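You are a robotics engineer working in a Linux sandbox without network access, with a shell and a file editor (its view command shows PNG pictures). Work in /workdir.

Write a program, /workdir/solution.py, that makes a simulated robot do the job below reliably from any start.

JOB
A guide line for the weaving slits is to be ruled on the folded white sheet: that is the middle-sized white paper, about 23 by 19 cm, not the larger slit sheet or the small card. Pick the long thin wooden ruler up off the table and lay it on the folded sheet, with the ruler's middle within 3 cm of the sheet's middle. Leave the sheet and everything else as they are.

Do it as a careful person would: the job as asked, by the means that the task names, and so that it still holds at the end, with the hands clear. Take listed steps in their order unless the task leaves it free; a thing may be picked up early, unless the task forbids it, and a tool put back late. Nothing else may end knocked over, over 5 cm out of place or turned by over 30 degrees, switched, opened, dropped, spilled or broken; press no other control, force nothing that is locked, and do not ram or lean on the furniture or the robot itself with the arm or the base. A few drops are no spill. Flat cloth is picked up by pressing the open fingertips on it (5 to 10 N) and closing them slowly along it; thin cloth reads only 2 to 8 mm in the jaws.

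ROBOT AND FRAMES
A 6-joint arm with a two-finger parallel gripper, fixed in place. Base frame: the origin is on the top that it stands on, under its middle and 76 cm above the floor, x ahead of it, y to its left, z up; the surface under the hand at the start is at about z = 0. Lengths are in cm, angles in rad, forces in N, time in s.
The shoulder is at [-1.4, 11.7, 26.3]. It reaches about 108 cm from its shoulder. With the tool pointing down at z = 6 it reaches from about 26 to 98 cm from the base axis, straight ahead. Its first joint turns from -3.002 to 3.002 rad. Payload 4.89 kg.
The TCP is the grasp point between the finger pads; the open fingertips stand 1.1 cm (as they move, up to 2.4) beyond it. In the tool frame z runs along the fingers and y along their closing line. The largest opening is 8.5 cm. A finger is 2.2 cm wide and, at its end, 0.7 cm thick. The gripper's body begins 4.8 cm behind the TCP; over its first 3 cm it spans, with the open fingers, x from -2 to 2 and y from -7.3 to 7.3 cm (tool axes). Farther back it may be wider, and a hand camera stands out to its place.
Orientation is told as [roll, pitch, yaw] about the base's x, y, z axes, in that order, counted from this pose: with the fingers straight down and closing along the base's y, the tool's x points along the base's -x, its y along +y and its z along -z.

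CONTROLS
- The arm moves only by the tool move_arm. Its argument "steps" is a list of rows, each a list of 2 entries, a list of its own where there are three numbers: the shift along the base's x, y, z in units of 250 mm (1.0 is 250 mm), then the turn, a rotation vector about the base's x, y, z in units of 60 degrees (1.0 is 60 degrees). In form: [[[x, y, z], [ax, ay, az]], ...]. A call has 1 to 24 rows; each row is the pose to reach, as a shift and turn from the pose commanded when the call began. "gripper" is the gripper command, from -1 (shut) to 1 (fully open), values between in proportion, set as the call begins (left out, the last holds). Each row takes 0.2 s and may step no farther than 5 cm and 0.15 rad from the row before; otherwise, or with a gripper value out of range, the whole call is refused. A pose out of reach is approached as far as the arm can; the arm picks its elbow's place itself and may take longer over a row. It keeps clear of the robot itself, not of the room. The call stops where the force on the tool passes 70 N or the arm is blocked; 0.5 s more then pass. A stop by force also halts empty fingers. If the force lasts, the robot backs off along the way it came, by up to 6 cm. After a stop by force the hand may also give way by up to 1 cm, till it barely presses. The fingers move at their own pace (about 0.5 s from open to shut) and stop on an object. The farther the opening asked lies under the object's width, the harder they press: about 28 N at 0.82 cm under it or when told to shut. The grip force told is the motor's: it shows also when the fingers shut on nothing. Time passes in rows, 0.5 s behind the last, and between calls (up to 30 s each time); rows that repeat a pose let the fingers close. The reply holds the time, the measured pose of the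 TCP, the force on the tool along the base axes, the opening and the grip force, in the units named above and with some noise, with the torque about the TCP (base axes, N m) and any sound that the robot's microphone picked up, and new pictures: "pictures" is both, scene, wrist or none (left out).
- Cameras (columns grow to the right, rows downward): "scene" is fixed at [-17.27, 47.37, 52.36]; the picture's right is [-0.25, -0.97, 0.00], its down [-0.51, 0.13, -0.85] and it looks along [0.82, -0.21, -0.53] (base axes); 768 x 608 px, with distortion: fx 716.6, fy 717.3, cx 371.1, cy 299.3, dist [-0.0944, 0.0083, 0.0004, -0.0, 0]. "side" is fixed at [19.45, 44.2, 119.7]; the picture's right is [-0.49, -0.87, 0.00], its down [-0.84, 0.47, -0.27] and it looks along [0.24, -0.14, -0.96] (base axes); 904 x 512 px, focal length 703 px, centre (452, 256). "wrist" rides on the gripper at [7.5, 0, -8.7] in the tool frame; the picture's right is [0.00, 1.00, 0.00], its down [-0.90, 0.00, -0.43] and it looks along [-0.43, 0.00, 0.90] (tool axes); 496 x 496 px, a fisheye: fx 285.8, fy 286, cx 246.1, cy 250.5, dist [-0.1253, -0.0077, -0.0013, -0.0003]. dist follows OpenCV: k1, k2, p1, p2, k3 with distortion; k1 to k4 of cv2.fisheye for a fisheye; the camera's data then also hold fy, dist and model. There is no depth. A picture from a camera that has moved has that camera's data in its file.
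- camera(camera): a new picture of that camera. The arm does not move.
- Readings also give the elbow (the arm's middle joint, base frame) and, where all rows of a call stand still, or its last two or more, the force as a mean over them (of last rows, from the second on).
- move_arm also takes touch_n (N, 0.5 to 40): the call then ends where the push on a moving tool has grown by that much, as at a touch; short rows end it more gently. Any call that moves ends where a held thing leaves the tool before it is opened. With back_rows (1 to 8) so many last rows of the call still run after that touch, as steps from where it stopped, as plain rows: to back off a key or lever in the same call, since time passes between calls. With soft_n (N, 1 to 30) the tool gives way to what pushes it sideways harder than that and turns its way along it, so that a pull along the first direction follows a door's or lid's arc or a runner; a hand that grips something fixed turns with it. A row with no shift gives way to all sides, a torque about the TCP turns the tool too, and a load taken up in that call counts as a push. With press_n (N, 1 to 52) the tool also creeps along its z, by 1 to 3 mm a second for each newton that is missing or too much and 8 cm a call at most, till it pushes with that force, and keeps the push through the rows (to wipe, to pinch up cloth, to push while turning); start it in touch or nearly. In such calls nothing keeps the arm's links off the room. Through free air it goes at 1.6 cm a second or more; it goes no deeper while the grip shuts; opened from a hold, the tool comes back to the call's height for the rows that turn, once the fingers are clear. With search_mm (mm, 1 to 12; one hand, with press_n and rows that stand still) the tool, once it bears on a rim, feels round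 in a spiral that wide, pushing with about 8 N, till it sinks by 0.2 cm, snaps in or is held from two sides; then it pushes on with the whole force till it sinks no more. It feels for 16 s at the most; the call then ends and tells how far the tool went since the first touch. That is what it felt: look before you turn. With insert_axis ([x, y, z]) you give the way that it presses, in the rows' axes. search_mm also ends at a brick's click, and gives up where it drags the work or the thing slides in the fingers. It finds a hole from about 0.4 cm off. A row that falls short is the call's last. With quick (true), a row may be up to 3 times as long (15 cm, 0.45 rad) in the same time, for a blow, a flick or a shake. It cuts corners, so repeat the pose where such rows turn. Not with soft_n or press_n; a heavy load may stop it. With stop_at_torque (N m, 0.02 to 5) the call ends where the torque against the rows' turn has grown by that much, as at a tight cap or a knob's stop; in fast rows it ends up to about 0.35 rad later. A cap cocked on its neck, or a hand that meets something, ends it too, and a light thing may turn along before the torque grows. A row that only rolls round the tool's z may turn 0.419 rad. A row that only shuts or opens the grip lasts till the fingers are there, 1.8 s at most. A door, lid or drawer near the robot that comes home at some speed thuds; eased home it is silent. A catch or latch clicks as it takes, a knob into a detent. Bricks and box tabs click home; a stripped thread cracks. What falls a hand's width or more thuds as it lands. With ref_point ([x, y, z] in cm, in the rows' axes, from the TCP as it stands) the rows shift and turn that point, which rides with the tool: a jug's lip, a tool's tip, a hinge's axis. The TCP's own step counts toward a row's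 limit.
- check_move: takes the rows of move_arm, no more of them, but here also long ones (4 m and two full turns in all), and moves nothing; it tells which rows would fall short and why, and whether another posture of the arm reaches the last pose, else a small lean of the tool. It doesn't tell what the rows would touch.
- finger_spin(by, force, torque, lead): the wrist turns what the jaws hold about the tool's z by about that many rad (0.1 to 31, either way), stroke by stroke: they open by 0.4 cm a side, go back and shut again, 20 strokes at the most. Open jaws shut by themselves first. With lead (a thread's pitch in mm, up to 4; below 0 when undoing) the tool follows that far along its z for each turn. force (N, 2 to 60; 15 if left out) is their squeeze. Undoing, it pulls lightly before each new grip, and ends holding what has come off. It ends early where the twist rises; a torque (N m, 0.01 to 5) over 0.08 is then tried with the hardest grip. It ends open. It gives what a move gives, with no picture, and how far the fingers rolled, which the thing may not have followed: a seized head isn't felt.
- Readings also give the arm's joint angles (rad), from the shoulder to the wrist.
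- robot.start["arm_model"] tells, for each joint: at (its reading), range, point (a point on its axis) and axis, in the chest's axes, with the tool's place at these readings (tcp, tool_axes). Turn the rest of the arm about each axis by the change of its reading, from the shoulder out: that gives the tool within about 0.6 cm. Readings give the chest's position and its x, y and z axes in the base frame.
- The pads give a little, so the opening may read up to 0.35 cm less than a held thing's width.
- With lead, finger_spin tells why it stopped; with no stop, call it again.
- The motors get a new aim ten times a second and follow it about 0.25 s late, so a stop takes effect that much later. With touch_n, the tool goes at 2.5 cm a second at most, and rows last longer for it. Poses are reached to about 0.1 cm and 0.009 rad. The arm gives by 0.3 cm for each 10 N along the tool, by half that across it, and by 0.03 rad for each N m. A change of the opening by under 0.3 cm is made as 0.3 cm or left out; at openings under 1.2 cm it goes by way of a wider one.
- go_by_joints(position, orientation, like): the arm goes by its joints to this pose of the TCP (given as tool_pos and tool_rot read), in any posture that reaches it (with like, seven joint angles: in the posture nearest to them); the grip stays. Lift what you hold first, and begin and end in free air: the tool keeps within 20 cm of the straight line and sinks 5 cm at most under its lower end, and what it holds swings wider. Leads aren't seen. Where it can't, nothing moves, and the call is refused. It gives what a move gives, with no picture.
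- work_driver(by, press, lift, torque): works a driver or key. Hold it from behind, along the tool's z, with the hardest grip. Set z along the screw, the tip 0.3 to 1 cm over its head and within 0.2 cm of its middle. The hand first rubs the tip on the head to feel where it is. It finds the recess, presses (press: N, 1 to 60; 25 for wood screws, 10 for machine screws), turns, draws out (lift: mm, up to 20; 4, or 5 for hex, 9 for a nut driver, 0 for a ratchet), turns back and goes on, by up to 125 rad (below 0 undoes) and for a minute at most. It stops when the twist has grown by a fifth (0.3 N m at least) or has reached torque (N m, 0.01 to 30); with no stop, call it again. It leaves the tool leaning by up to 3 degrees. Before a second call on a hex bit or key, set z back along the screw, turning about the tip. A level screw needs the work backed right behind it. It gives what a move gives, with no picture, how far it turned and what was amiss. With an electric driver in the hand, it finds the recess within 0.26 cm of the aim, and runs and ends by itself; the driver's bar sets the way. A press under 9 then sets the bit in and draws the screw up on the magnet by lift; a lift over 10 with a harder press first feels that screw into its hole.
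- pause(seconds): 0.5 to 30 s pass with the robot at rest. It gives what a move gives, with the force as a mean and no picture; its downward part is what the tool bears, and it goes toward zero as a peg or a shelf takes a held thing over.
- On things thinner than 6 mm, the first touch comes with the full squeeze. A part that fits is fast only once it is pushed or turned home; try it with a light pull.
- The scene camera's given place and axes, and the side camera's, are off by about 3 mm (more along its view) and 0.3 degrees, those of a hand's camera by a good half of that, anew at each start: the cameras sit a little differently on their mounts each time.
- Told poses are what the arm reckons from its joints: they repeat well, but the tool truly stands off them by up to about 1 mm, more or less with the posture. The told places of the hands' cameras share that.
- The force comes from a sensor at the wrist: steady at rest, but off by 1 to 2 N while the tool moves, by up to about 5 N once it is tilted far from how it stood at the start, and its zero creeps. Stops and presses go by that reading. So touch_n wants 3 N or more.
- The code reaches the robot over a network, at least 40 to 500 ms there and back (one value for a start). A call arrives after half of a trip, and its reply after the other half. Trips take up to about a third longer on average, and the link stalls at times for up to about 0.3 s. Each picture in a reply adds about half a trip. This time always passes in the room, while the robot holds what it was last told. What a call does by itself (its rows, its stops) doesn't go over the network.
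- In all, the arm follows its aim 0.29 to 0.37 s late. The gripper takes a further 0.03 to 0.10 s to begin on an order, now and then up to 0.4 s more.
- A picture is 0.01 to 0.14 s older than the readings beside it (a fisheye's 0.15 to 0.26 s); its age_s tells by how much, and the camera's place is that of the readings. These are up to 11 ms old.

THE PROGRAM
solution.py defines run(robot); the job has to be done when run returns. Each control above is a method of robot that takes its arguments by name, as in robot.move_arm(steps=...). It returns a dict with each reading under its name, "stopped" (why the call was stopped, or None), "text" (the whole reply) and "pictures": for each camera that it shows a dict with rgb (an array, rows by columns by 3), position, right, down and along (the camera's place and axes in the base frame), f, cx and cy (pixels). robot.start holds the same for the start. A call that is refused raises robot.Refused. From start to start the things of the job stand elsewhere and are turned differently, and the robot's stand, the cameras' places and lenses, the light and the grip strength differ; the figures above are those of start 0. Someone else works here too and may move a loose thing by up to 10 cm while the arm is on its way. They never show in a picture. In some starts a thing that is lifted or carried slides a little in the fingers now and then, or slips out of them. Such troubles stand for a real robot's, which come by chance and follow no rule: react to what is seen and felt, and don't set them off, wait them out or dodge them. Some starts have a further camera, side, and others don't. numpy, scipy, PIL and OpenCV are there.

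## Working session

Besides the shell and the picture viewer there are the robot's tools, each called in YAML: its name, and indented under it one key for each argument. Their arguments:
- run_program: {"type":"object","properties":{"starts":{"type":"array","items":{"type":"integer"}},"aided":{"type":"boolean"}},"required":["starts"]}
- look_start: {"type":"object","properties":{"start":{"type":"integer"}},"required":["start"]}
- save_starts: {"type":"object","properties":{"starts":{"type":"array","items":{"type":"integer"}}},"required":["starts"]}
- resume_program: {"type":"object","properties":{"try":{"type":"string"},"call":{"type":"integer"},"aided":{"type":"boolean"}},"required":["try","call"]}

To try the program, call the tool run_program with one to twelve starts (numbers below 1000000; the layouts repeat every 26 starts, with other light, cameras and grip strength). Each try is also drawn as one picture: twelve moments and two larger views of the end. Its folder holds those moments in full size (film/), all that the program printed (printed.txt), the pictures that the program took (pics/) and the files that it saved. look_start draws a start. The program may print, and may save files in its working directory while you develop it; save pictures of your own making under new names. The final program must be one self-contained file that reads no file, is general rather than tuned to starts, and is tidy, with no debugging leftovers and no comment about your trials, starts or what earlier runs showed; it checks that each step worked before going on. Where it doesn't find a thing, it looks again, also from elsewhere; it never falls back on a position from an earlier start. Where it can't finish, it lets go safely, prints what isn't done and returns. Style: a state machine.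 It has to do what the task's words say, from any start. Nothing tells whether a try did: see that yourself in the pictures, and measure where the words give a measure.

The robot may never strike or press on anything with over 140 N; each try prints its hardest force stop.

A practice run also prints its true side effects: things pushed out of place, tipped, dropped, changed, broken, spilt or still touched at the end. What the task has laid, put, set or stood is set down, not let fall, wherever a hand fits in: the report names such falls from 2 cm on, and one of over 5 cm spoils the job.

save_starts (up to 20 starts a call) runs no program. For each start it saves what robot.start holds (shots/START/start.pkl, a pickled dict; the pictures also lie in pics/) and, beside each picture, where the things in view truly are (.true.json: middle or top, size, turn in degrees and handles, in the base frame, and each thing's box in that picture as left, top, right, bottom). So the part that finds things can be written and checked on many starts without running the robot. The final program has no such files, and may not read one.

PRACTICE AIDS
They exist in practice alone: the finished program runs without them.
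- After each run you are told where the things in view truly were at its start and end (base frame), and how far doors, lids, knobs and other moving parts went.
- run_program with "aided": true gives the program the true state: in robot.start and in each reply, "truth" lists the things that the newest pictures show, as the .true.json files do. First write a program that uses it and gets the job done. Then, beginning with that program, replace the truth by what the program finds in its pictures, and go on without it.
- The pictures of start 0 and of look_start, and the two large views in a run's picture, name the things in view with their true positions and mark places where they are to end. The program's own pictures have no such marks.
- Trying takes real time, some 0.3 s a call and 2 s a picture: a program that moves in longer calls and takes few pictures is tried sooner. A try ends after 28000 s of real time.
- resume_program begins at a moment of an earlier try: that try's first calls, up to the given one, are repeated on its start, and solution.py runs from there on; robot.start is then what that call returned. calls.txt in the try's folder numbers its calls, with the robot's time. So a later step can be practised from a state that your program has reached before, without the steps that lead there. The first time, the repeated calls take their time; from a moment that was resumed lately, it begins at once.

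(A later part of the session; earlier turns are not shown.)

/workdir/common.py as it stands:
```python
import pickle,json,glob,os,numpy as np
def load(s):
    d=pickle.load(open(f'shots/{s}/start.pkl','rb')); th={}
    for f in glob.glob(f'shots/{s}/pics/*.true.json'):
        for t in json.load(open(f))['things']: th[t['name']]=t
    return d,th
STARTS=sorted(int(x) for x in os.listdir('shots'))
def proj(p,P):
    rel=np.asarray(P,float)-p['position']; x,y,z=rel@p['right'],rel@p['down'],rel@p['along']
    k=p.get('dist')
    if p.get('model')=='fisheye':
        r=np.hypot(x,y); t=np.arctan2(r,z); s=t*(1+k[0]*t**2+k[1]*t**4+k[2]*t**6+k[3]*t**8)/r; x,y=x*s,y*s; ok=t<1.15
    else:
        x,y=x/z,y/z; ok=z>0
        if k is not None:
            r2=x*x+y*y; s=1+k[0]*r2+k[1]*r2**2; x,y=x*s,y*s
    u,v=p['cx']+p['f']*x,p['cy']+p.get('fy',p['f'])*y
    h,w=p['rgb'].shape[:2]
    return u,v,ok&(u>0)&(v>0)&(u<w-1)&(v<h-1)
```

```bash
cd /workdir; cat > solution.py <<'E'
"""Lay the wooden ruler on the middle of the folded white sheet.

Both things are flat rectangles of known size. They are found by matching their
outlines in pictures that are redrawn as seen from straight above: all cameras
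suggest places, and the wrist camera confirms and measures them from close by.
The ruler is pinched by its long edges, carried low and set down by touch.

Lengths are in cm, angles in rad and forces in N, all in the base frame.
"""

from dataclasses import dataclass, replace
from enum import Enum, auto
from itertools import product
from typing import Callable

import cv2
import numpy as np
from scipy.spatial.transform import Rotation

# Arm and hand
MAX_ROWS = 24
ROW_SHIFT_UNIT = 25.0
ROW_TURN_UNIT = np.pi / 3
ROW_TURN = 0.12
TOOL_DOWN = np.diag([-1.0, 1.0, -1.0])
FULL_OPENING = 8.5
REACH = (28.0, 89.0)        # from the first joint's axis, with the tool pointing down
WRIST_TURN_LIMIT = 2.4      # of the hand's heading against the arm's
TOUCH_FORCE = 4.0

# Heights of the TCP
SEARCH_HEIGHT = 28.0
SHEET_LOOK_HEIGHT = 22.0
RULER_LOOK_HEIGHT = 10.0    # low, so that the wrist stays under things that overhang the desk
APPROACH_HEIGHT = 4.0
CARRY_LIFT = 4.5            # of the ruler above where it lay

# Openings of the jaws
APPROACH_OPENING = 4.5
GRIP_OPENING = 2.0
RELEASE_OPENING = 3.7
HELD_OPENING = (2.5, 3.4)

# Judging what is seen
GUESS_SCORE = 0.3
FOUND_SCORE = 0.5
NEARBY = 14.0               # how far a thing is looked for round its last place
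GOAL_TOLERANCE = 2.2
WANTED_CLEARANCE = 2.0
MAX_GRASPS = 8
MAX_STEPS = 60


def ramp(value, zero, one):
    """0 at `zero`, 1 at `one`, straight in between and level beyond."""
    return np.clip((value - zero) / (one - zero), 0.0, 1.0)


def heading(angle):
    return np.array([np.cos(angle), np.sin(angle)])


def line_turn(angle):
    """The smallest turn that does to a line what `angle` does."""
    return (angle + np.pi / 2) % np.pi - np.pi / 2


# ---------------------------------------------------------------- the things

def looks_like_wood(rgb):
    """Pale wood, also where glare bleaches it to white."""
    red, green, blue = np.moveaxis(rgb + 1.0, -1, 0)
    return (ramp(red, 80, 125) * ramp(green / red, 0.62, 0.75) * ramp(green / red, 1.25, 1.12)
            * ramp(blue / red, 0.25, 0.38) * ramp(blue / red, 1.3, 1.15))


def looks_like_paper(rgb):
    darkest, lightest = rgb.min(axis=-1), rgb.max(axis=-1) + 1.0
    return ramp(darkest, 95, 140) * ramp(darkest / lightest, 0.68, 0.8)


@dataclass(frozen=True)
class Shape:
    name: str
    length: float
    width: float
    height: float
    colour: Callable


RULER = Shape("ruler", 31.0, 3.0, 0.4, looks_like_wood)
SHEET = Shape("folded sheet", 21.0, 15.0, 0.3, looks_like_paper)


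@dataclass(frozen=True)
class Placed:
    """A shape at a place on the table, with the direction of its long side."""
    shape: Shape
    xy: np.ndarray
    angle: float
    score: float = 1.0

    def local(self, points):
        """Coordinates of points along and across the shape."""
        offset = points - self.xy
        return offset @ heading(self.angle), offset @ heading(self.angle + np.pi / 2)

    def distance(self, points):
        """Distance of points from the shape; zero inside it."""
        along, across = self.local(points)
        return np.hypot(np.maximum(np.abs(along) - self.shape.length / 2, 0.0),
                        np.maximum(np.abs(across) - self.shape.width / 2, 0.0))

    def agrees(self, other, shift, turn):
        return (np.linalg.norm(self.xy - other.xy) <= shift
                and abs(line_turn(self.angle - other.angle)) <= turn)


# ---------------------------------------------------------------- seeing

class View:
    """A picture that can be read at points of the room."""

    FISHEYE_LIMIT = 1.15

    def __init__(self, picture):
        self.camera = picture
        self.rgb = cv2.GaussianBlur(np.asarray(picture["rgb"], np.float32), (0, 0), 0.7)
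        self.usable = np.ones(self.rgb.shape[:2], np.uint8)

    def project(self, points):
        """Columns and rows of points, and whether the lens takes them in."""
        camera = self.camera
        offset = points - np.asarray(camera["position"])
        x, y, z = (offset @ np.asarray(camera[axis]) for axis in ("right", "down", "along"))
        k = np.zeros(5)
        given = camera.get("dist")
        if given is not None:
            k[:len(given)] = given
        if camera.get("model") == "fisheye":
            radius = np.hypot(x, y) + 1e-9
            angle = np.arctan2(radius, z)
            taken_in = angle < self.FISHEYE_LIMIT
            angle = np.minimum(angle, 1.3)
            scale = angle * np.polyval([k[3], k[2], k[1], k[0], 1.0], angle ** 2) / radius
            x, y = x * scale, y * scale
        else:
            depth = np.maximum(z, 1e-3)
            x, y = np.clip(x / depth, -2, 2), np.clip(y / depth, -2, 2)
            r2 = x * x + y * y
            taken_in = (z > 1.0) & (r2 < 1.7)
            scale = np.polyval([k[4], k[1], k[0], 1.0], r2)
            x, y = (x * scale + 2 * k[2] * x * y + k[3] * (r2 + 2 * x * x),
                    y * scale + 2 * k[3] * x * y + k[2] * (r2 + 2 * y * y))
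        return (camera["cx"] + camera["f"] * x,
                camera["cy"] + camera.get("fy", camera["f"]) * y, taken_in)

    def hide(self, points):
        """Leave out the part of the picture that a convex body covers."""
        columns, rows, _ = self.project(points)
        hull = cv2.convexHull(np.column_stack([columns, rows]).round().astype(np.int32))
        cv2.fillConvexPoly(self.usable, hull, 0)
        cv2.polylines(self.usable, [hull], True, 0, thickness=7)

    def from_above(self, centre, radius, cell, height):
        """Places, colours and visibility of a level grid; columns run along x, rows along y."""
        steps = cell * np.arange(-int(radius / cell), int(radius / cell) + 1)
        x, y = np.meshgrid(centre[0] + steps, centre[1] + steps)
        columns, rows, taken_in = self.project(np.dstack([x, y, np.full_like(x, height)]))
        columns, rows = columns.astype(np.float32), rows.astype(np.float32)
        rgb = cv2.remap(self.rgb, columns, rows, cv2.INTER_LINEAR, borderMode=cv2.BORDER_REPLICATE)
        seen = (cv2.remap(self.usable, columns, rows, cv2.INTER_NEAREST) > 0) & taken_in
        return np.dstack([x, y]), rgb, seen

    def covered_points(self, centre, radius):
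        """Points where anything but the bare dark table shows."""
        places, rgb, seen = self.from_above(centre, radius, 0.25, 0.4)
        if not seen.any():
            return np.empty((0, 2))
        lightest, darkest = rgb.max(axis=-1), rgb.min(axis=-1)
        table = np.percentile(lightest[seen], 25)
        covered = seen & ((lightest > max(150.0, 1.8 * table)) | (lightest - darkest > 45))
        covered = cv2.morphologyEx(covered.astype(np.uint8), cv2.MORPH_OPEN, np.ones((2, 2)))
        return places[covered > 0]


def outline_scores(layers, shape, cell):
    """How well the shape fits at each cell (0 to 1), lying along the grid's rows.

    A side counts where the shape's colour borders on something darker or less
    yellow. What is out of sight speaks neither for nor against the shape.
    """
    gap = max(1, round(0.35 / cell))
    length, width = round(shape.length / cell / 2), round(shape.width / cell / 2)

    def at(values, dx, dy):
        return np.roll(values, (-dy, -dx), axis=(0, 1))

    def average(values, seen, half_x, half_y):
        size = (2 * half_x + 1, 2 * half_y + 1)
        return (cv2.blur(values * seen, size) + 0.05) / (cv2.blur(seen, size) + 0.1)

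    sides = []
    for dx, dy in ((1, 0), (-1, 0), (0, 1), (0, -1)):
        light, yellow, fits, seen = (at(layer, -dx * gap, -dy * gap) for layer in layers)
        out_light, out_yellow, _, out_seen = (at(layer, dx * gap, dy * gap) for layer in layers)
        edge = fits * np.maximum(ramp(light - out_light, 0.15, 0.55),
                                 ramp(yellow - out_yellow, 0.03, 0.12))
        side = average(edge, seen * out_seen, abs(dy) * (length - gap), abs(dx) * (width - gap))
        sides.append(at(side, dx * length, dy * width))
    inside = average(layers[2], layers[3], length - gap, width - gap)
    return inside * (0.6 * np.mean(sides, axis=0) + 0.4 * np.min(sides, axis=0))


def match(view, shape, centre, radius, cell, angles):
    """The places within `radius` of `centre`, each with its best score and that score's angle."""
    margin = np.hypot(shape.length, shape.width) / 2 + 1.5
    places, rgb, seen = view.from_above(centre, radius + margin, cell, shape.height)
    light = rgb[..., :2].mean(axis=-1) + 10.0
    yellow = (light - 10.0 - rgb[..., 2]) / light
    layers = np.dstack([np.log(light), yellow, shape.colour(rgb), seen]).astype(np.float32)
    size, middle = seen.shape, (len(seen) - 1) / 2
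    best, best_angle = np.zeros(size), np.zeros(size)
    for angle in angles:
        turn = cv2.getRotationMatrix2D((middle, middle), np.degrees(angle), 1.0)
        scores = outline_scores(cv2.split(cv2.warpAffine(layers, turn, size)), shape, cell)
        scores = cv2.GaussianBlur(scores, (0, 0), 0.12 / cell)
        scores = cv2.warpAffine(scores, turn, size, flags=cv2.INTER_LINEAR | cv2.WARP_INVERSE_MAP)
        best_angle[scores > best] = angle
        best = np.maximum(best, scores)
    best[np.linalg.norm(places - centre, axis=-1) > radius] = 0.0
    return places, best, best_angle


def suggest(views, shape, centre, radius, count):
    """The likeliest places of the shape, best first, by all views together."""
    angles = np.radians(np.arange(0, 180, 3))
    matches = [match(view, shape, centre, radius, 0.5, angles) for view in views]
    places = matches[0][0]
    scores = np.array([scores for _, scores, _ in matches])
    support = sum(cv2.dilate(own, np.ones((5, 5))) ** 2 for own in scores) + scores.max(axis=0)
    found = []
    for _ in range(count):
        cell = np.unravel_index(support.argmax(), support.shape)
        _, own_scores, own_angles = max(matches, key=lambda own: own[1][cell])
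        found.append(Placed(shape, places[cell], own_angles[cell], own_scores[cell]))
        support[np.linalg.norm(places - places[cell], axis=-1) < 12.0] = 0.0
    return found


def measure(view, shape, near, radius=NEARBY):
    """The exact place of the shape that best fits one view within `radius` of `near`."""
    rough = suggest([view], shape, near, radius, 1)[0]
    angles = rough.angle + np.radians(np.arange(-4.0, 4.1, 0.5))
    places, scores, best_angles = match(view, shape, rough.xy, 1.2, 0.1, angles)
    top = scores >= 0.99 * scores.max()
    return Placed(shape, places[top].mean(axis=0), best_angles[top].mean(), scores.max())


# ---------------------------------------------------------------- moving

class Obstructed(Exception):
    """The arm could not go where it was sent."""


class Arm:
    """Moves the downward-pointing hand and keeps the newest readings."""

    def __init__(self, robot):
        self.robot = robot
        self.reading = robot.start
        self.cameras = list(robot.start["pictures"])
        self.pivot = np.array(robot.start["arm_model"]["point"][0][:2], float)
        self.take_aim_from_reading()

    def take_aim_from_reading(self):
        self.aim = self.position
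        self.aim_turn = Rotation.from_euler("xyz", self.reading["tool_rot"])
        joints, yaw = self.reading["joint angles"], self.reading["tool_rot"][2]
        self.yaw = yaw + 2 * np.pi * round((joints[0] - joints[-1] - yaw) / (2 * np.pi))

    @property
    def position(self):
        return np.array(self.reading["tool_pos"], float)

    @property
    def holding(self):
        return (HELD_OPENING[0] <= self.reading["grip_width"] <= HELD_OPENING[1]
                and self.reading["gripper_force"] > 5.0)

    def polar(self, xy):
        x, y = xy - self.pivot
        return np.hypot(x, y), np.arctan2(y, x)

    def within_reach(self, xy):
        radius, bearing = self.polar(xy)
        return self.pivot + np.clip(radius, *REACH) * heading(bearing)

    def yaw_along(self, angle, xy):
        """The yaw that lines the hand up with `angle` and has its camera looking outward."""
        bearing = self.polar(xy)[1]
        return bearing + line_turn(angle - bearing)

    def nearest_yaw_along(self, angle, xy):
        """The yaw that lines the hand up with `angle` by the least turn that the wrist allows."""
        yaw = self.yaw + line_turn(angle - self.yaw)
        return yaw if abs(yaw - self.polar(xy)[1]) < WRIST_TURN_LIMIT else self.yaw_along(angle, xy)

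    def follow(self, poses, **options):
        """Go through (position, yaw) poses; False if the way was cut short."""
        for first in range(0, len(poses), MAX_ROWS):
            part = poses[first:first + MAX_ROWS]
            turns = [Rotation.from_euler("z", yaw) for _, yaw in part]
            steps = [[((position - self.aim) / ROW_SHIFT_UNIT).tolist(),
                      ((turn * self.aim_turn.inv()).as_rotvec() / ROW_TURN_UNIT).tolist()]
                     for (position, _), turn in zip(part, turns)]
            self.reading = self.robot.move_arm(steps=steps, **options)
            (self.aim, self.yaw), self.aim_turn = part[-1], turns[-1]
            if self.reading["stopped"] or np.linalg.norm(self.position - self.aim) > 1.0:
                self.take_aim_from_reading()
                return False
        return True

    def travel(self, xy, z, yaw, step=4.0):
        """Go round the base to a pose, and come to rest there."""
        start, end = (np.array([*self.polar(p), height, angle]) for p, height, angle
                      in ((self.aim[:2], self.aim[2], self.yaw), (xy, z, yaw)))
        change = end - start
        way = np.linalg.norm(change[:3] * [1.0, max(start[0], end[0]), 1.0])
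        count = int(max(way / step, abs(change[3]) / ROW_TURN)) + 1
        shares = [*np.linspace(0.0, 1.0, count + 1)[1:], 1.0]
        poses = [(np.append(self.pivot + radius * heading(bearing), height), angle)
                 for radius, bearing, height, angle in (start + share * change for share in shares)]
        was_holding = self.holding
        if not self.follow(poses) and self.holding == was_holding:
            raise Obstructed(self.reading["stopped"] or "a pose is out of reach")

    def go_to_height(self, z, step=2.5):
        self.travel(self.aim[:2], z, self.yaw, step)

    def feel_down(self, lowest):
        """Sink slowly until something is touched; False if nothing is, down to `lowest`."""
        heights = np.linspace(self.aim[2], lowest, int(abs(self.aim[2] - lowest) / 0.12) + 2)[1:]
        poses = [(np.append(self.aim[:2], z), self.yaw) for z in heights]
        return not self.follow(poses, touch_n=TOUCH_FORCE)

    def set_opening(self, opening):
        self.follow([(self.aim, self.yaw)] * 3, gripper=2 * opening / FULL_OPENING - 1)

    def wrist_view(self, hide_ruler=False):
        """A new wrist picture, without the parts that the hand covers."""
        view = View(self.robot.camera(camera="wrist")["pictures"]["wrist"])
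        half = self.reading["grip_width"] / 2
        tip = 2.45 - 1.35 * (2 * half / FULL_OPENING) ** 2
        boxes = [((-3.8, 3.8), (-4.0, 4.0), (-8.0, -4.7))]
        for side in (1, -1):
            boxes += [((-1.1, 1.1), (side * half, side * (half + 0.9)), (tip - 4.0, tip)),
                      ((-1.5, 1.5), (side * (half + 0.5), side * (half + 1.6)), (tip - 5.0, tip - 2.0)),
                      ((-2.0, 2.0), (side * min(half, 2.0), side * 7.3), (-7.0, tip - 4.3))]
        if hide_ruler:
            boxes.append(((-20.0, 20.0), (-1.6, 1.6), (tip - 0.4, tip)))
        axes = Rotation.from_euler("xyz", self.reading["tool_rot"]).as_matrix() @ TOOL_DOWN
        for box in boxes:
            points = np.array(list(product(*(np.linspace(*span, 7) for span in box))))
            view.hide(self.position + points @ axes.T)
        return view

    def fixed_views(self):
        return [View(self.robot.camera(camera=name)["pictures"][name])
                for name in self.cameras if name != "wrist"]


# ---------------------------------------------------------------- the job

class State(Enum):
    FIND_SHEET = auto()
    FIND_RULER = auto()
    APPROACH = auto()
    GRASP = auto()
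    CARRY = auto()
    LAY = auto()
    CHECK = auto()
    GIVE_UP = auto()
    DONE = auto()


class Job:
    """The state machine: each state's method does its step and names the next state."""

    def __init__(self, robot):
        self.robot = robot
        self.arm = Arm(robot)
        scene = robot.start["pictures"]["scene"]
        eye, gaze = np.asarray(scene["position"]), np.asarray(scene["along"])
        self.work_area = self.arm.within_reach((eye - gaze * eye[2] / gaze[2])[:2])
        self.sheet = self.ruler = None
        self.view = None                    # the wrist view that confirmed the last find
        self.clutter = np.empty((0, 2))     # points of other things round the sheet
        self.grip_offset = 0.0              # of the ruler's middle from the TCP, along the hand's yaw
        self.grip_height = None
        self.grasps = 0
        self.trouble = "it took too many steps"

    def run(self):
        steps = {State.FIND_SHEET: self.find_sheet, State.FIND_RULER: self.find_ruler,
                 State.APPROACH: self.approach, State.GRASP: self.grasp,
                 State.CARRY: self.carry, State.LAY: self.lay, State.CHECK: self.check}
        state = State.FIND_SHEET
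        for _ in range(MAX_STEPS):
            try:
                state = steps[state]()
            except (Obstructed, self.robot.Refused) as error:
                state = self.fail(f"the arm could not move on ({error})")
            if state in (State.DONE, State.GIVE_UP):
                break
        if state is not State.DONE:
            self.give_up()

    def fail(self, trouble):
        self.trouble = trouble
        return State.GIVE_UP

    # States

    def find_sheet(self):
        self.sheet = self.locate(SHEET, SHEET_LOOK_HEIGHT, self.sheet)
        if self.sheet is None:
            return self.fail("the folded sheet was not found")
        self.note_clutter(self.view)
        return State.FIND_RULER

    def find_ruler(self):
        self.ruler = self.locate(RULER, RULER_LOOK_HEIGHT, self.ruler)
        if self.ruler is None:
            return self.fail("the ruler was not found")
        self.clutter = self.clutter[self.ruler.distance(self.clutter) > 1.5]
        return State.APPROACH

    def approach(self):
        """Bring the jaws just above the ruler and see that it still lies between them."""
        arm, ruler = self.arm, self.ruler
        grip = self.choose_grip()
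        if grip is None:
            return self.fail("the ruler is out of reach")
        arm.set_opening(APPROACH_OPENING)
        yaw = arm.nearest_yaw_along(ruler.angle, grip)
        arm.travel(grip, arm.aim[2], yaw)
        arm.go_to_height(APPROACH_HEIGHT)
        seen = measure(arm.wrist_view(), RULER, ruler.xy)
        along, across = ruler.local(seen.xy)
        print('DBG approach', seen.score, along, across, np.degrees(line_turn(seen.angle - ruler.angle)))
        if (seen.score < GUESS_SCORE or abs(along) > 2.5 or abs(across) > 0.4
                or abs(line_turn(seen.angle - ruler.angle)) > 0.06):
            print("The ruler is not where it was: looking again.")
            return State.FIND_RULER
        self.grip_offset = (ruler.xy - grip) @ heading(yaw)
        return State.GRASP

    def grasp(self):
        """Feel for the table, pinch the ruler's edges just above it, and lift."""
        arm = self.arm
        self.grasps += 1
        if self.grasps > MAX_GRASPS:
            return self.fail("the ruler could not be held and placed")
        if arm.feel_down(lowest=1.2):
            print('DBG touch', arm.position, arm.reading['ft_force'])
            # The fingertips reach farther out as they close, so leave them that room.
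            arm.go_to_height(arm.position[2] + 0.22)
            arm.set_opening(GRIP_OPENING)
            print('DBG grip', arm.position, arm.reading['ft_force'], arm.reading['grip_width'], arm.reading['gripper_force'])
        if arm.holding:
            self.grip_height = arm.position[2]
            arm.go_to_height(self.grip_height + CARRY_LIFT, step=1.0)
        return State.CARRY if arm.holding else self.recover()

    def carry(self):
        """Take the ruler over the sheet, and follow the sheet if it has been moved."""
        arm = self.arm
        goal = self.choose_goal()
        yaw = arm.nearest_yaw_along(goal.angle, goal.xy)
        arm.travel(goal.xy - self.grip_offset * heading(yaw), arm.aim[2], yaw, step=2.5)
        if not arm.holding:
            return self.recover()
        view = arm.wrist_view(hide_ruler=True)
        sheet = measure(view, SHEET, self.sheet.xy)
        print('DBG carry', sheet.xy, sheet.score, goal.xy - self.sheet.xy, np.degrees(line_turn(goal.angle - self.sheet.angle)))
        if sheet.score < FOUND_SCORE:
            sheet = suggest([view, *arm.fixed_views()], SHEET, self.sheet.xy, 2 * NEARBY, 1)[0]
            if sheet.score < GUESS_SCORE or sheet.agrees(self.sheet, 1.0, 0.1):
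                self.set_down()
                return State.FIND_SHEET
        if not sheet.agrees(self.sheet, 1.0, 0.1):
            print("The sheet is not where it was: following it.")
            self.sheet = sheet
            return State.CARRY
        return State.LAY

    def lay(self):
        return State.CHECK if self.set_down() else self.recover()

    def check(self):
        """Measure from above, with the hand clear, where the ruler lies on the sheet."""
        self.ruler = self.ruler_under_hand()
        self.sheet = self.locate(SHEET, SHEET_LOOK_HEIGHT, self.sheet)
        if self.sheet is None:
            return self.fail("the folded sheet was not found again")
        ruler = measure(self.view, RULER, self.ruler.xy)
        print('DBG check', ruler.xy, ruler.score)
        if ruler.score < FOUND_SCORE:
            ruler = self.locate(RULER, RULER_LOOK_HEIGHT, self.ruler)
            if ruler is None:
                return self.fail("the ruler was not found again")
        self.ruler = ruler
        miss = np.linalg.norm(ruler.xy - self.sheet.xy)
        if miss > GOAL_TOLERANCE:
            print(f"The ruler's middle is {miss:.1f} cm from the sheet's: laying it anew.")
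            return State.FIND_RULER
        print(f"Done: the ruler lies on the folded sheet, {miss:.1f} cm from its middle.")
        return State.DONE

    def give_up(self):
        try:
            if self.arm.holding:
                self.set_down()
            self.arm.go_to_height(max(self.arm.aim[2], RULER_LOOK_HEIGHT))
        except (Obstructed, self.robot.Refused) as error:
            print(f"The hand could not be drawn back ({error}).")
        print(f"Not done: the ruler is not known to lie on the sheet's middle; {self.trouble}.")

    # Finding

    def locate(self, shape, height, last_place):
        """Find a thing: at its last place, then with all cameras, then from elsewhere."""
        arm = self.arm
        if last_place is not None:
            found = self.inspect(last_place, height)
            if found is not None:
                return found
        for swing in (None, 0.0, 0.6, -0.6):
            if swing is not None:
                bearing = arm.polar(self.work_area)[1] + swing
                lookout = arm.pivot + 45.0 * heading(bearing)
                arm.travel(lookout, max(arm.aim[2], RULER_LOOK_HEIGHT), bearing)
                arm.go_to_height(SEARCH_HEIGHT, step=4.0)
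            views = [arm.wrist_view(), *arm.fixed_views()]
            for guess in suggest(views, shape, self.work_area, 65.0, 2):
                print('DBG guess', shape.name, guess.xy, guess.score)
                in_range = REACH[0] - 8 < arm.polar(guess.xy)[0] < REACH[1] + 15
                if guess.score >= GUESS_SCORE and in_range:
                    found = self.inspect(guess, height)
                    if found is not None:
                        return found
        return None

    def inspect(self, guess, height):
        """Look down on a place; the thing's exact place if it is there, else None."""
        arm = self.arm
        for _ in range(4):
            if arm.aim[2] < RULER_LOOK_HEIGHT - 0.5:
                arm.go_to_height(RULER_LOOK_HEIGHT)
            above = arm.within_reach(guess.xy)
            arm.travel(above, height, arm.yaw_along(guess.angle, above))
            self.view = arm.wrist_view()
            seen = measure(self.view, guess.shape, guess.xy)
            print('DBG inspect', seen.shape.name, seen.xy, np.degrees(seen.angle), seen.score)
            if seen.agrees(guess, 2.0, 0.15):
                return seen if seen.score >= FOUND_SCORE else None
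            if seen.score < GUESS_SCORE:
                return None
            guess = seen
        return None

    def note_clutter(self, view):
        points = view.covered_points(self.sheet.xy, 30.0)
        self.clutter = points[self.sheet.distance(points) > 1.2]

    def ruler_under_hand(self):
        arm = self.arm
        return Placed(RULER, arm.aim[:2] + self.grip_offset * heading(arm.yaw), arm.yaw)

    # Planning

    def choose_grip(self):
        """The reachable point nearest the ruler's middle with free table for both fingers."""
        ruler = self.ruler
        along, across = ruler.local(self.view.covered_points(ruler.xy, RULER.length / 2))
        beside = along[np.abs(np.abs(across) - 2.7) < 0.7]
        choices = []
        for offset in np.arange(-10.0, 10.1, 0.5):
            point = ruler.xy + offset * heading(ruler.angle)
            if np.allclose(self.arm.within_reach(point), point):
                crowding = np.count_nonzero(np.abs(beside - offset) < 1.6)
                choices.append((abs(offset) + 6.0 * ramp(crowding, 0, 10), point))
        return min(choices, key=lambda choice: choice[0])[1] if choices else None

    def choose_goal(self):
        """Where to lay the ruler: along the sheet's middle, but clear of other things."""
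        sheet = self.sheet
        clutter = self.clutter[sheet.distance(self.clutter) > 0.5]
        choices = []
        for turn, shift in product(np.radians(np.arange(-90, 90, 5)), (0.0, 0.4, -0.4, 0.8, -0.8)):
            angle = sheet.angle + turn
            goal = Placed(RULER, sheet.xy + shift * heading(angle), angle)
            clearance = goal.distance(clutter).min(initial=WANTED_CLEARANCE)
            cost = 2.0 * abs(turn) + 0.4 * abs(shift) + (WANTED_CLEARANCE - clearance) ** 2
            choices.append((cost, goal))
        return min(choices, key=lambda choice: choice[0])[1]

    # Handling

    def set_down(self):
        """Lower the ruler until it rests, let go and rise; False if it slipped out before."""
        arm = self.arm
        arm.go_to_height(self.grip_height + 1.3, step=1.0)
        if arm.holding:
            arm.feel_down(lowest=self.grip_height - 0.5)
        print('DBG down', arm.position, arm.reading['ft_force'], arm.reading['grip_width'], arm.reading['stopped'])
        if not arm.holding:
            return False
        # Ease off first, or the opening fingers would drag the paper.
        arm.go_to_height(arm.position[2] + 0.2)
        arm.set_opening(RELEASE_OPENING)
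        arm.go_to_height(arm.aim[2] + 2.0, step=0.7)
        return True

    def recover(self):
        """Start over after the jaws have missed or lost the ruler."""
        print("The ruler is not in the jaws: looking for it again.")
        self.ruler = self.ruler_under_hand()
        self.arm.go_to_height(self.arm.aim[2] + 0.2)
        self.arm.set_opening(APPROACH_OPENING)
        return State.FIND_RULER


def run(robot):
    Job(robot).run()
E
cat > offline.py <<'E'
from common import *
import solution as S, time, sys
np.set_printoptions(precision=1,suppress=True,linewidth=200)
class Fake:
    def __init__(s,d): s.start=d
    def camera(s,camera): return s.start
for s in STARTS:
    d,th=load(s); job=S.Job(Fake(d)); t=time.time()
    vs=[job.arm.wrist_view(),*job.arm.fixed_views()]
    out='%2d '%s
    for shape,n in ((S.RULER,'wooden ruler'),(S.SHEET,'folded white sheet')):
        for views in (vs,vs[:2]):
            g=S.suggest(views,shape,job.work_area,65,2)
            out+=' | '+' '.join('%.2f@%4.1f'%(x.score,np.linalg.norm(x.xy-th[n]['centre'][:2])) for x in g)
    print(out,' wa dist',np.array([np.linalg.norm(job.work_area-th[n]['centre'][:2]) for n in ('wooden ruler','folded white sheet')]),'%.1fs'%(time.time()-t),flush=True)
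E
python3 offline.py
```

```text
 0  | 0.89@ 0.1 0.50@26.8 | 0.89@ 0.1 0.50@26.8 | 0.70@ 0.3 0.40@36.5 | 0.70@ 0.3 0.40@36.5  wa dist [29.   0.3] 3.8s
 1  | 0.91@ 0.1 0.53@16.4 | 0.91@ 0.1 0.53@16.4 | 0.83@ 0.4 0.43@35.6 | 0.70@ 0.3 0.43@35.6  wa dist [29.1 13.8] 3.7s
 2  | 0.87@ 0.5 0.36@46.5 | 0.86@ 0.3 0.42@69.1 | 0.75@ 0.4 0.49@37.0 | 0.75@ 0.4 0.49@37.0  wa dist [ 5.7 37.2] 3.5s
 3  | 0.90@ 0.3 0.47@70.4 | 0.90@ 0.3 0.47@70.4 | 0.82@ 0.4 0.46@40.7 | 0.71@ 0.6 0.40@35.9  wa dist [32.4 10.3] 3.5s
 4  | 0.50@ 1.0 0.36@73.3 | 0.50@ 1.0 0.36@73.3 | 0.82@ 0.2 0.47@37.6 | 0.82@ 0.2 0.41@36.5  wa dist [18.8 30.3] 3.9s
 5  | 0.91@ 0.2 0.44@40.9 | 0.91@ 0.7 0.48@44.0 | 0.89@ 0.3 0.53@35.8 | 0.81@ 0.5 0.53@32.6  wa dist [11.7 27.8] 3.8s
 6  | 0.91@ 0.2 0.41@53.2 | 0.91@ 0.2 0.39@26.5 | 0.78@ 0.4 0.45@36.1 | 0.78@ 0.4 0.45@36.1  wa dist [12.9 18.1] 5.0s
 7  | 0.91@ 0.1 0.51@71.8 | 0.91@ 0.1 0.51@71.8 | 0.69@ 0.4 0.43@37.7 | 0.69@ 0.4 0.43@37.7  wa dist [25.6 24. ] 5.2s
 8  | 0.91@ 0.3 0.49@55.1 | 0.91@ 0.3 0.46@44.9 | 0.81@ 0.2 0.43@35.8 | 0.73@ 0.6 0.43@37.5  wa dist [26.7  3.7] 5.4s
 9  | 0.91@ 0.2 0.47@15.9 | 0.91@ 0.3 0.47@15.9 | 0.84@ 0.4 0.44@36.1 | 0.77@ 0.4 0.43@37.3  wa dist [25.4  8.1] 5.1s
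10  | 0.91@ 0.1 0.38@54.2 | 0.91@ 0.6 0.40@50.9 | 0.84@ 0.4 0.51@82.0 | 0.78@ 0.8 0.37@36.9  wa dist [10.9 23.3] 5.0s
11  | 0.84@ 0.7 0.44@59.5 | 0.83@ 0.3 0.44@59.5 | 0.81@ 0.4 0.44@37.7 | 0.69@ 0.6 0.42@36.2  wa dist [23.8 26.3] 4.8s
13  | 0.91@ 0.3 0.53@50.3 | 0.91@ 0.3 0.53@50.3 | 0.85@ 0.2 0.43@36.3 | 0.81@ 0.7 0.43@38.2  wa dist [16.4 25.1] 4.5s
14  | 0.84@ 0.7 0.36@49.7 | 0.84@ 0.7 0.40@68.4 | 0.82@ 0.6 0.40@38.2 | 0.82@ 0.6 0.40@38.2  wa dist [21.2 27.2] 4.0s
15  | 0.91@ 0.2 0.47@38.2 | 0.91@ 0.2 0.47@38.2 | 0.75@ 0.5 0.43@38.3 | 0.79@ 1.0 0.43@37.7  wa dist [20.4 32. ] 3.8s
16  | 0.91@ 0.4 0.37@32.0 | 0.91@ 0.4 0.41@57.9 | 0.83@ 0.4 0.43@38.0 | 0.80@ 0.6 0.43@38.0  wa dist [28.4 22.7] 3.7s
17  | 0.91@ 0.9 0.50@71.3 | 0.91@ 0.9 0.50@71.3 | 0.84@ 0.7 0.43@38.2 | 0.76@ 0.9 0.44@36.6  wa dist [34.8  6.9] 3.6s
18  | 0.91@ 0.3 0.47@18.1 | 0.91@ 0.7 0.47@18.1 | 0.82@ 0.3 0.44@36.5 | 0.76@ 0.7 0.44@36.5  wa dist [22.4 11.2] 3.7s
19  | 0.82@ 0.8 0.55@79.0 | 0.82@ 0.8 0.42@35.8 | 0.77@ 0.9 0.40@37.1 | 0.75@ 0.9 0.42@38.6  wa dist [36.5 13.2] 3.7s
20  | 0.91@ 1.0 0.39@27.9 | 0.91@ 1.0 0.37@33.9 | 0.81@ 0.8 0.40@36.4 | 0.81@ 0.8 0.40@36.4  wa dist [22.9 36.7] 3.9s
21  | 0.91@ 0.0 0.46@36.7 | 0.91@ 0.7 0.46@36.7 | 0.82@ 0.4 0.43@36.0 | 0.75@ 0.4 0.43@38.5  wa dist [24.8 22.3] 4.0s
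22  | 0.91@ 0.6 0.47@61.0 | 0.91@ 0.1 0.47@61.0 | 0.73@ 0.3 0.44@36.2 | 0.73@ 0.3 0.44@36.2  wa dist [14.  37.6] 3.9s
23  | 0.91@ 0.2 0.49@27.0 | 0.91@ 0.2 0.49@27.0 | 0.80@ 0.6 0.44@38.1 | 0.80@ 0.6 0.44@38.1  wa dist [29.9  7.8] 3.8s
24  | 0.91@ 0.0 0.41@56.6 | 0.91@ 0.5 0.36@62.6 | 0.85@ 0.6 0.43@38.5 | 0.84@ 1.0 0.42@38.7  wa dist [16.8 24.5] 3.7s
25  | 0.91@ 0.5 0.42@59.1 | 0.91@ 0.7 0.42@59.1 | 0.85@ 0.4 0.43@38.5 | 0.70@ 0.9 0.43@38.5  wa dist [18.9 21.7] 3.7s
```

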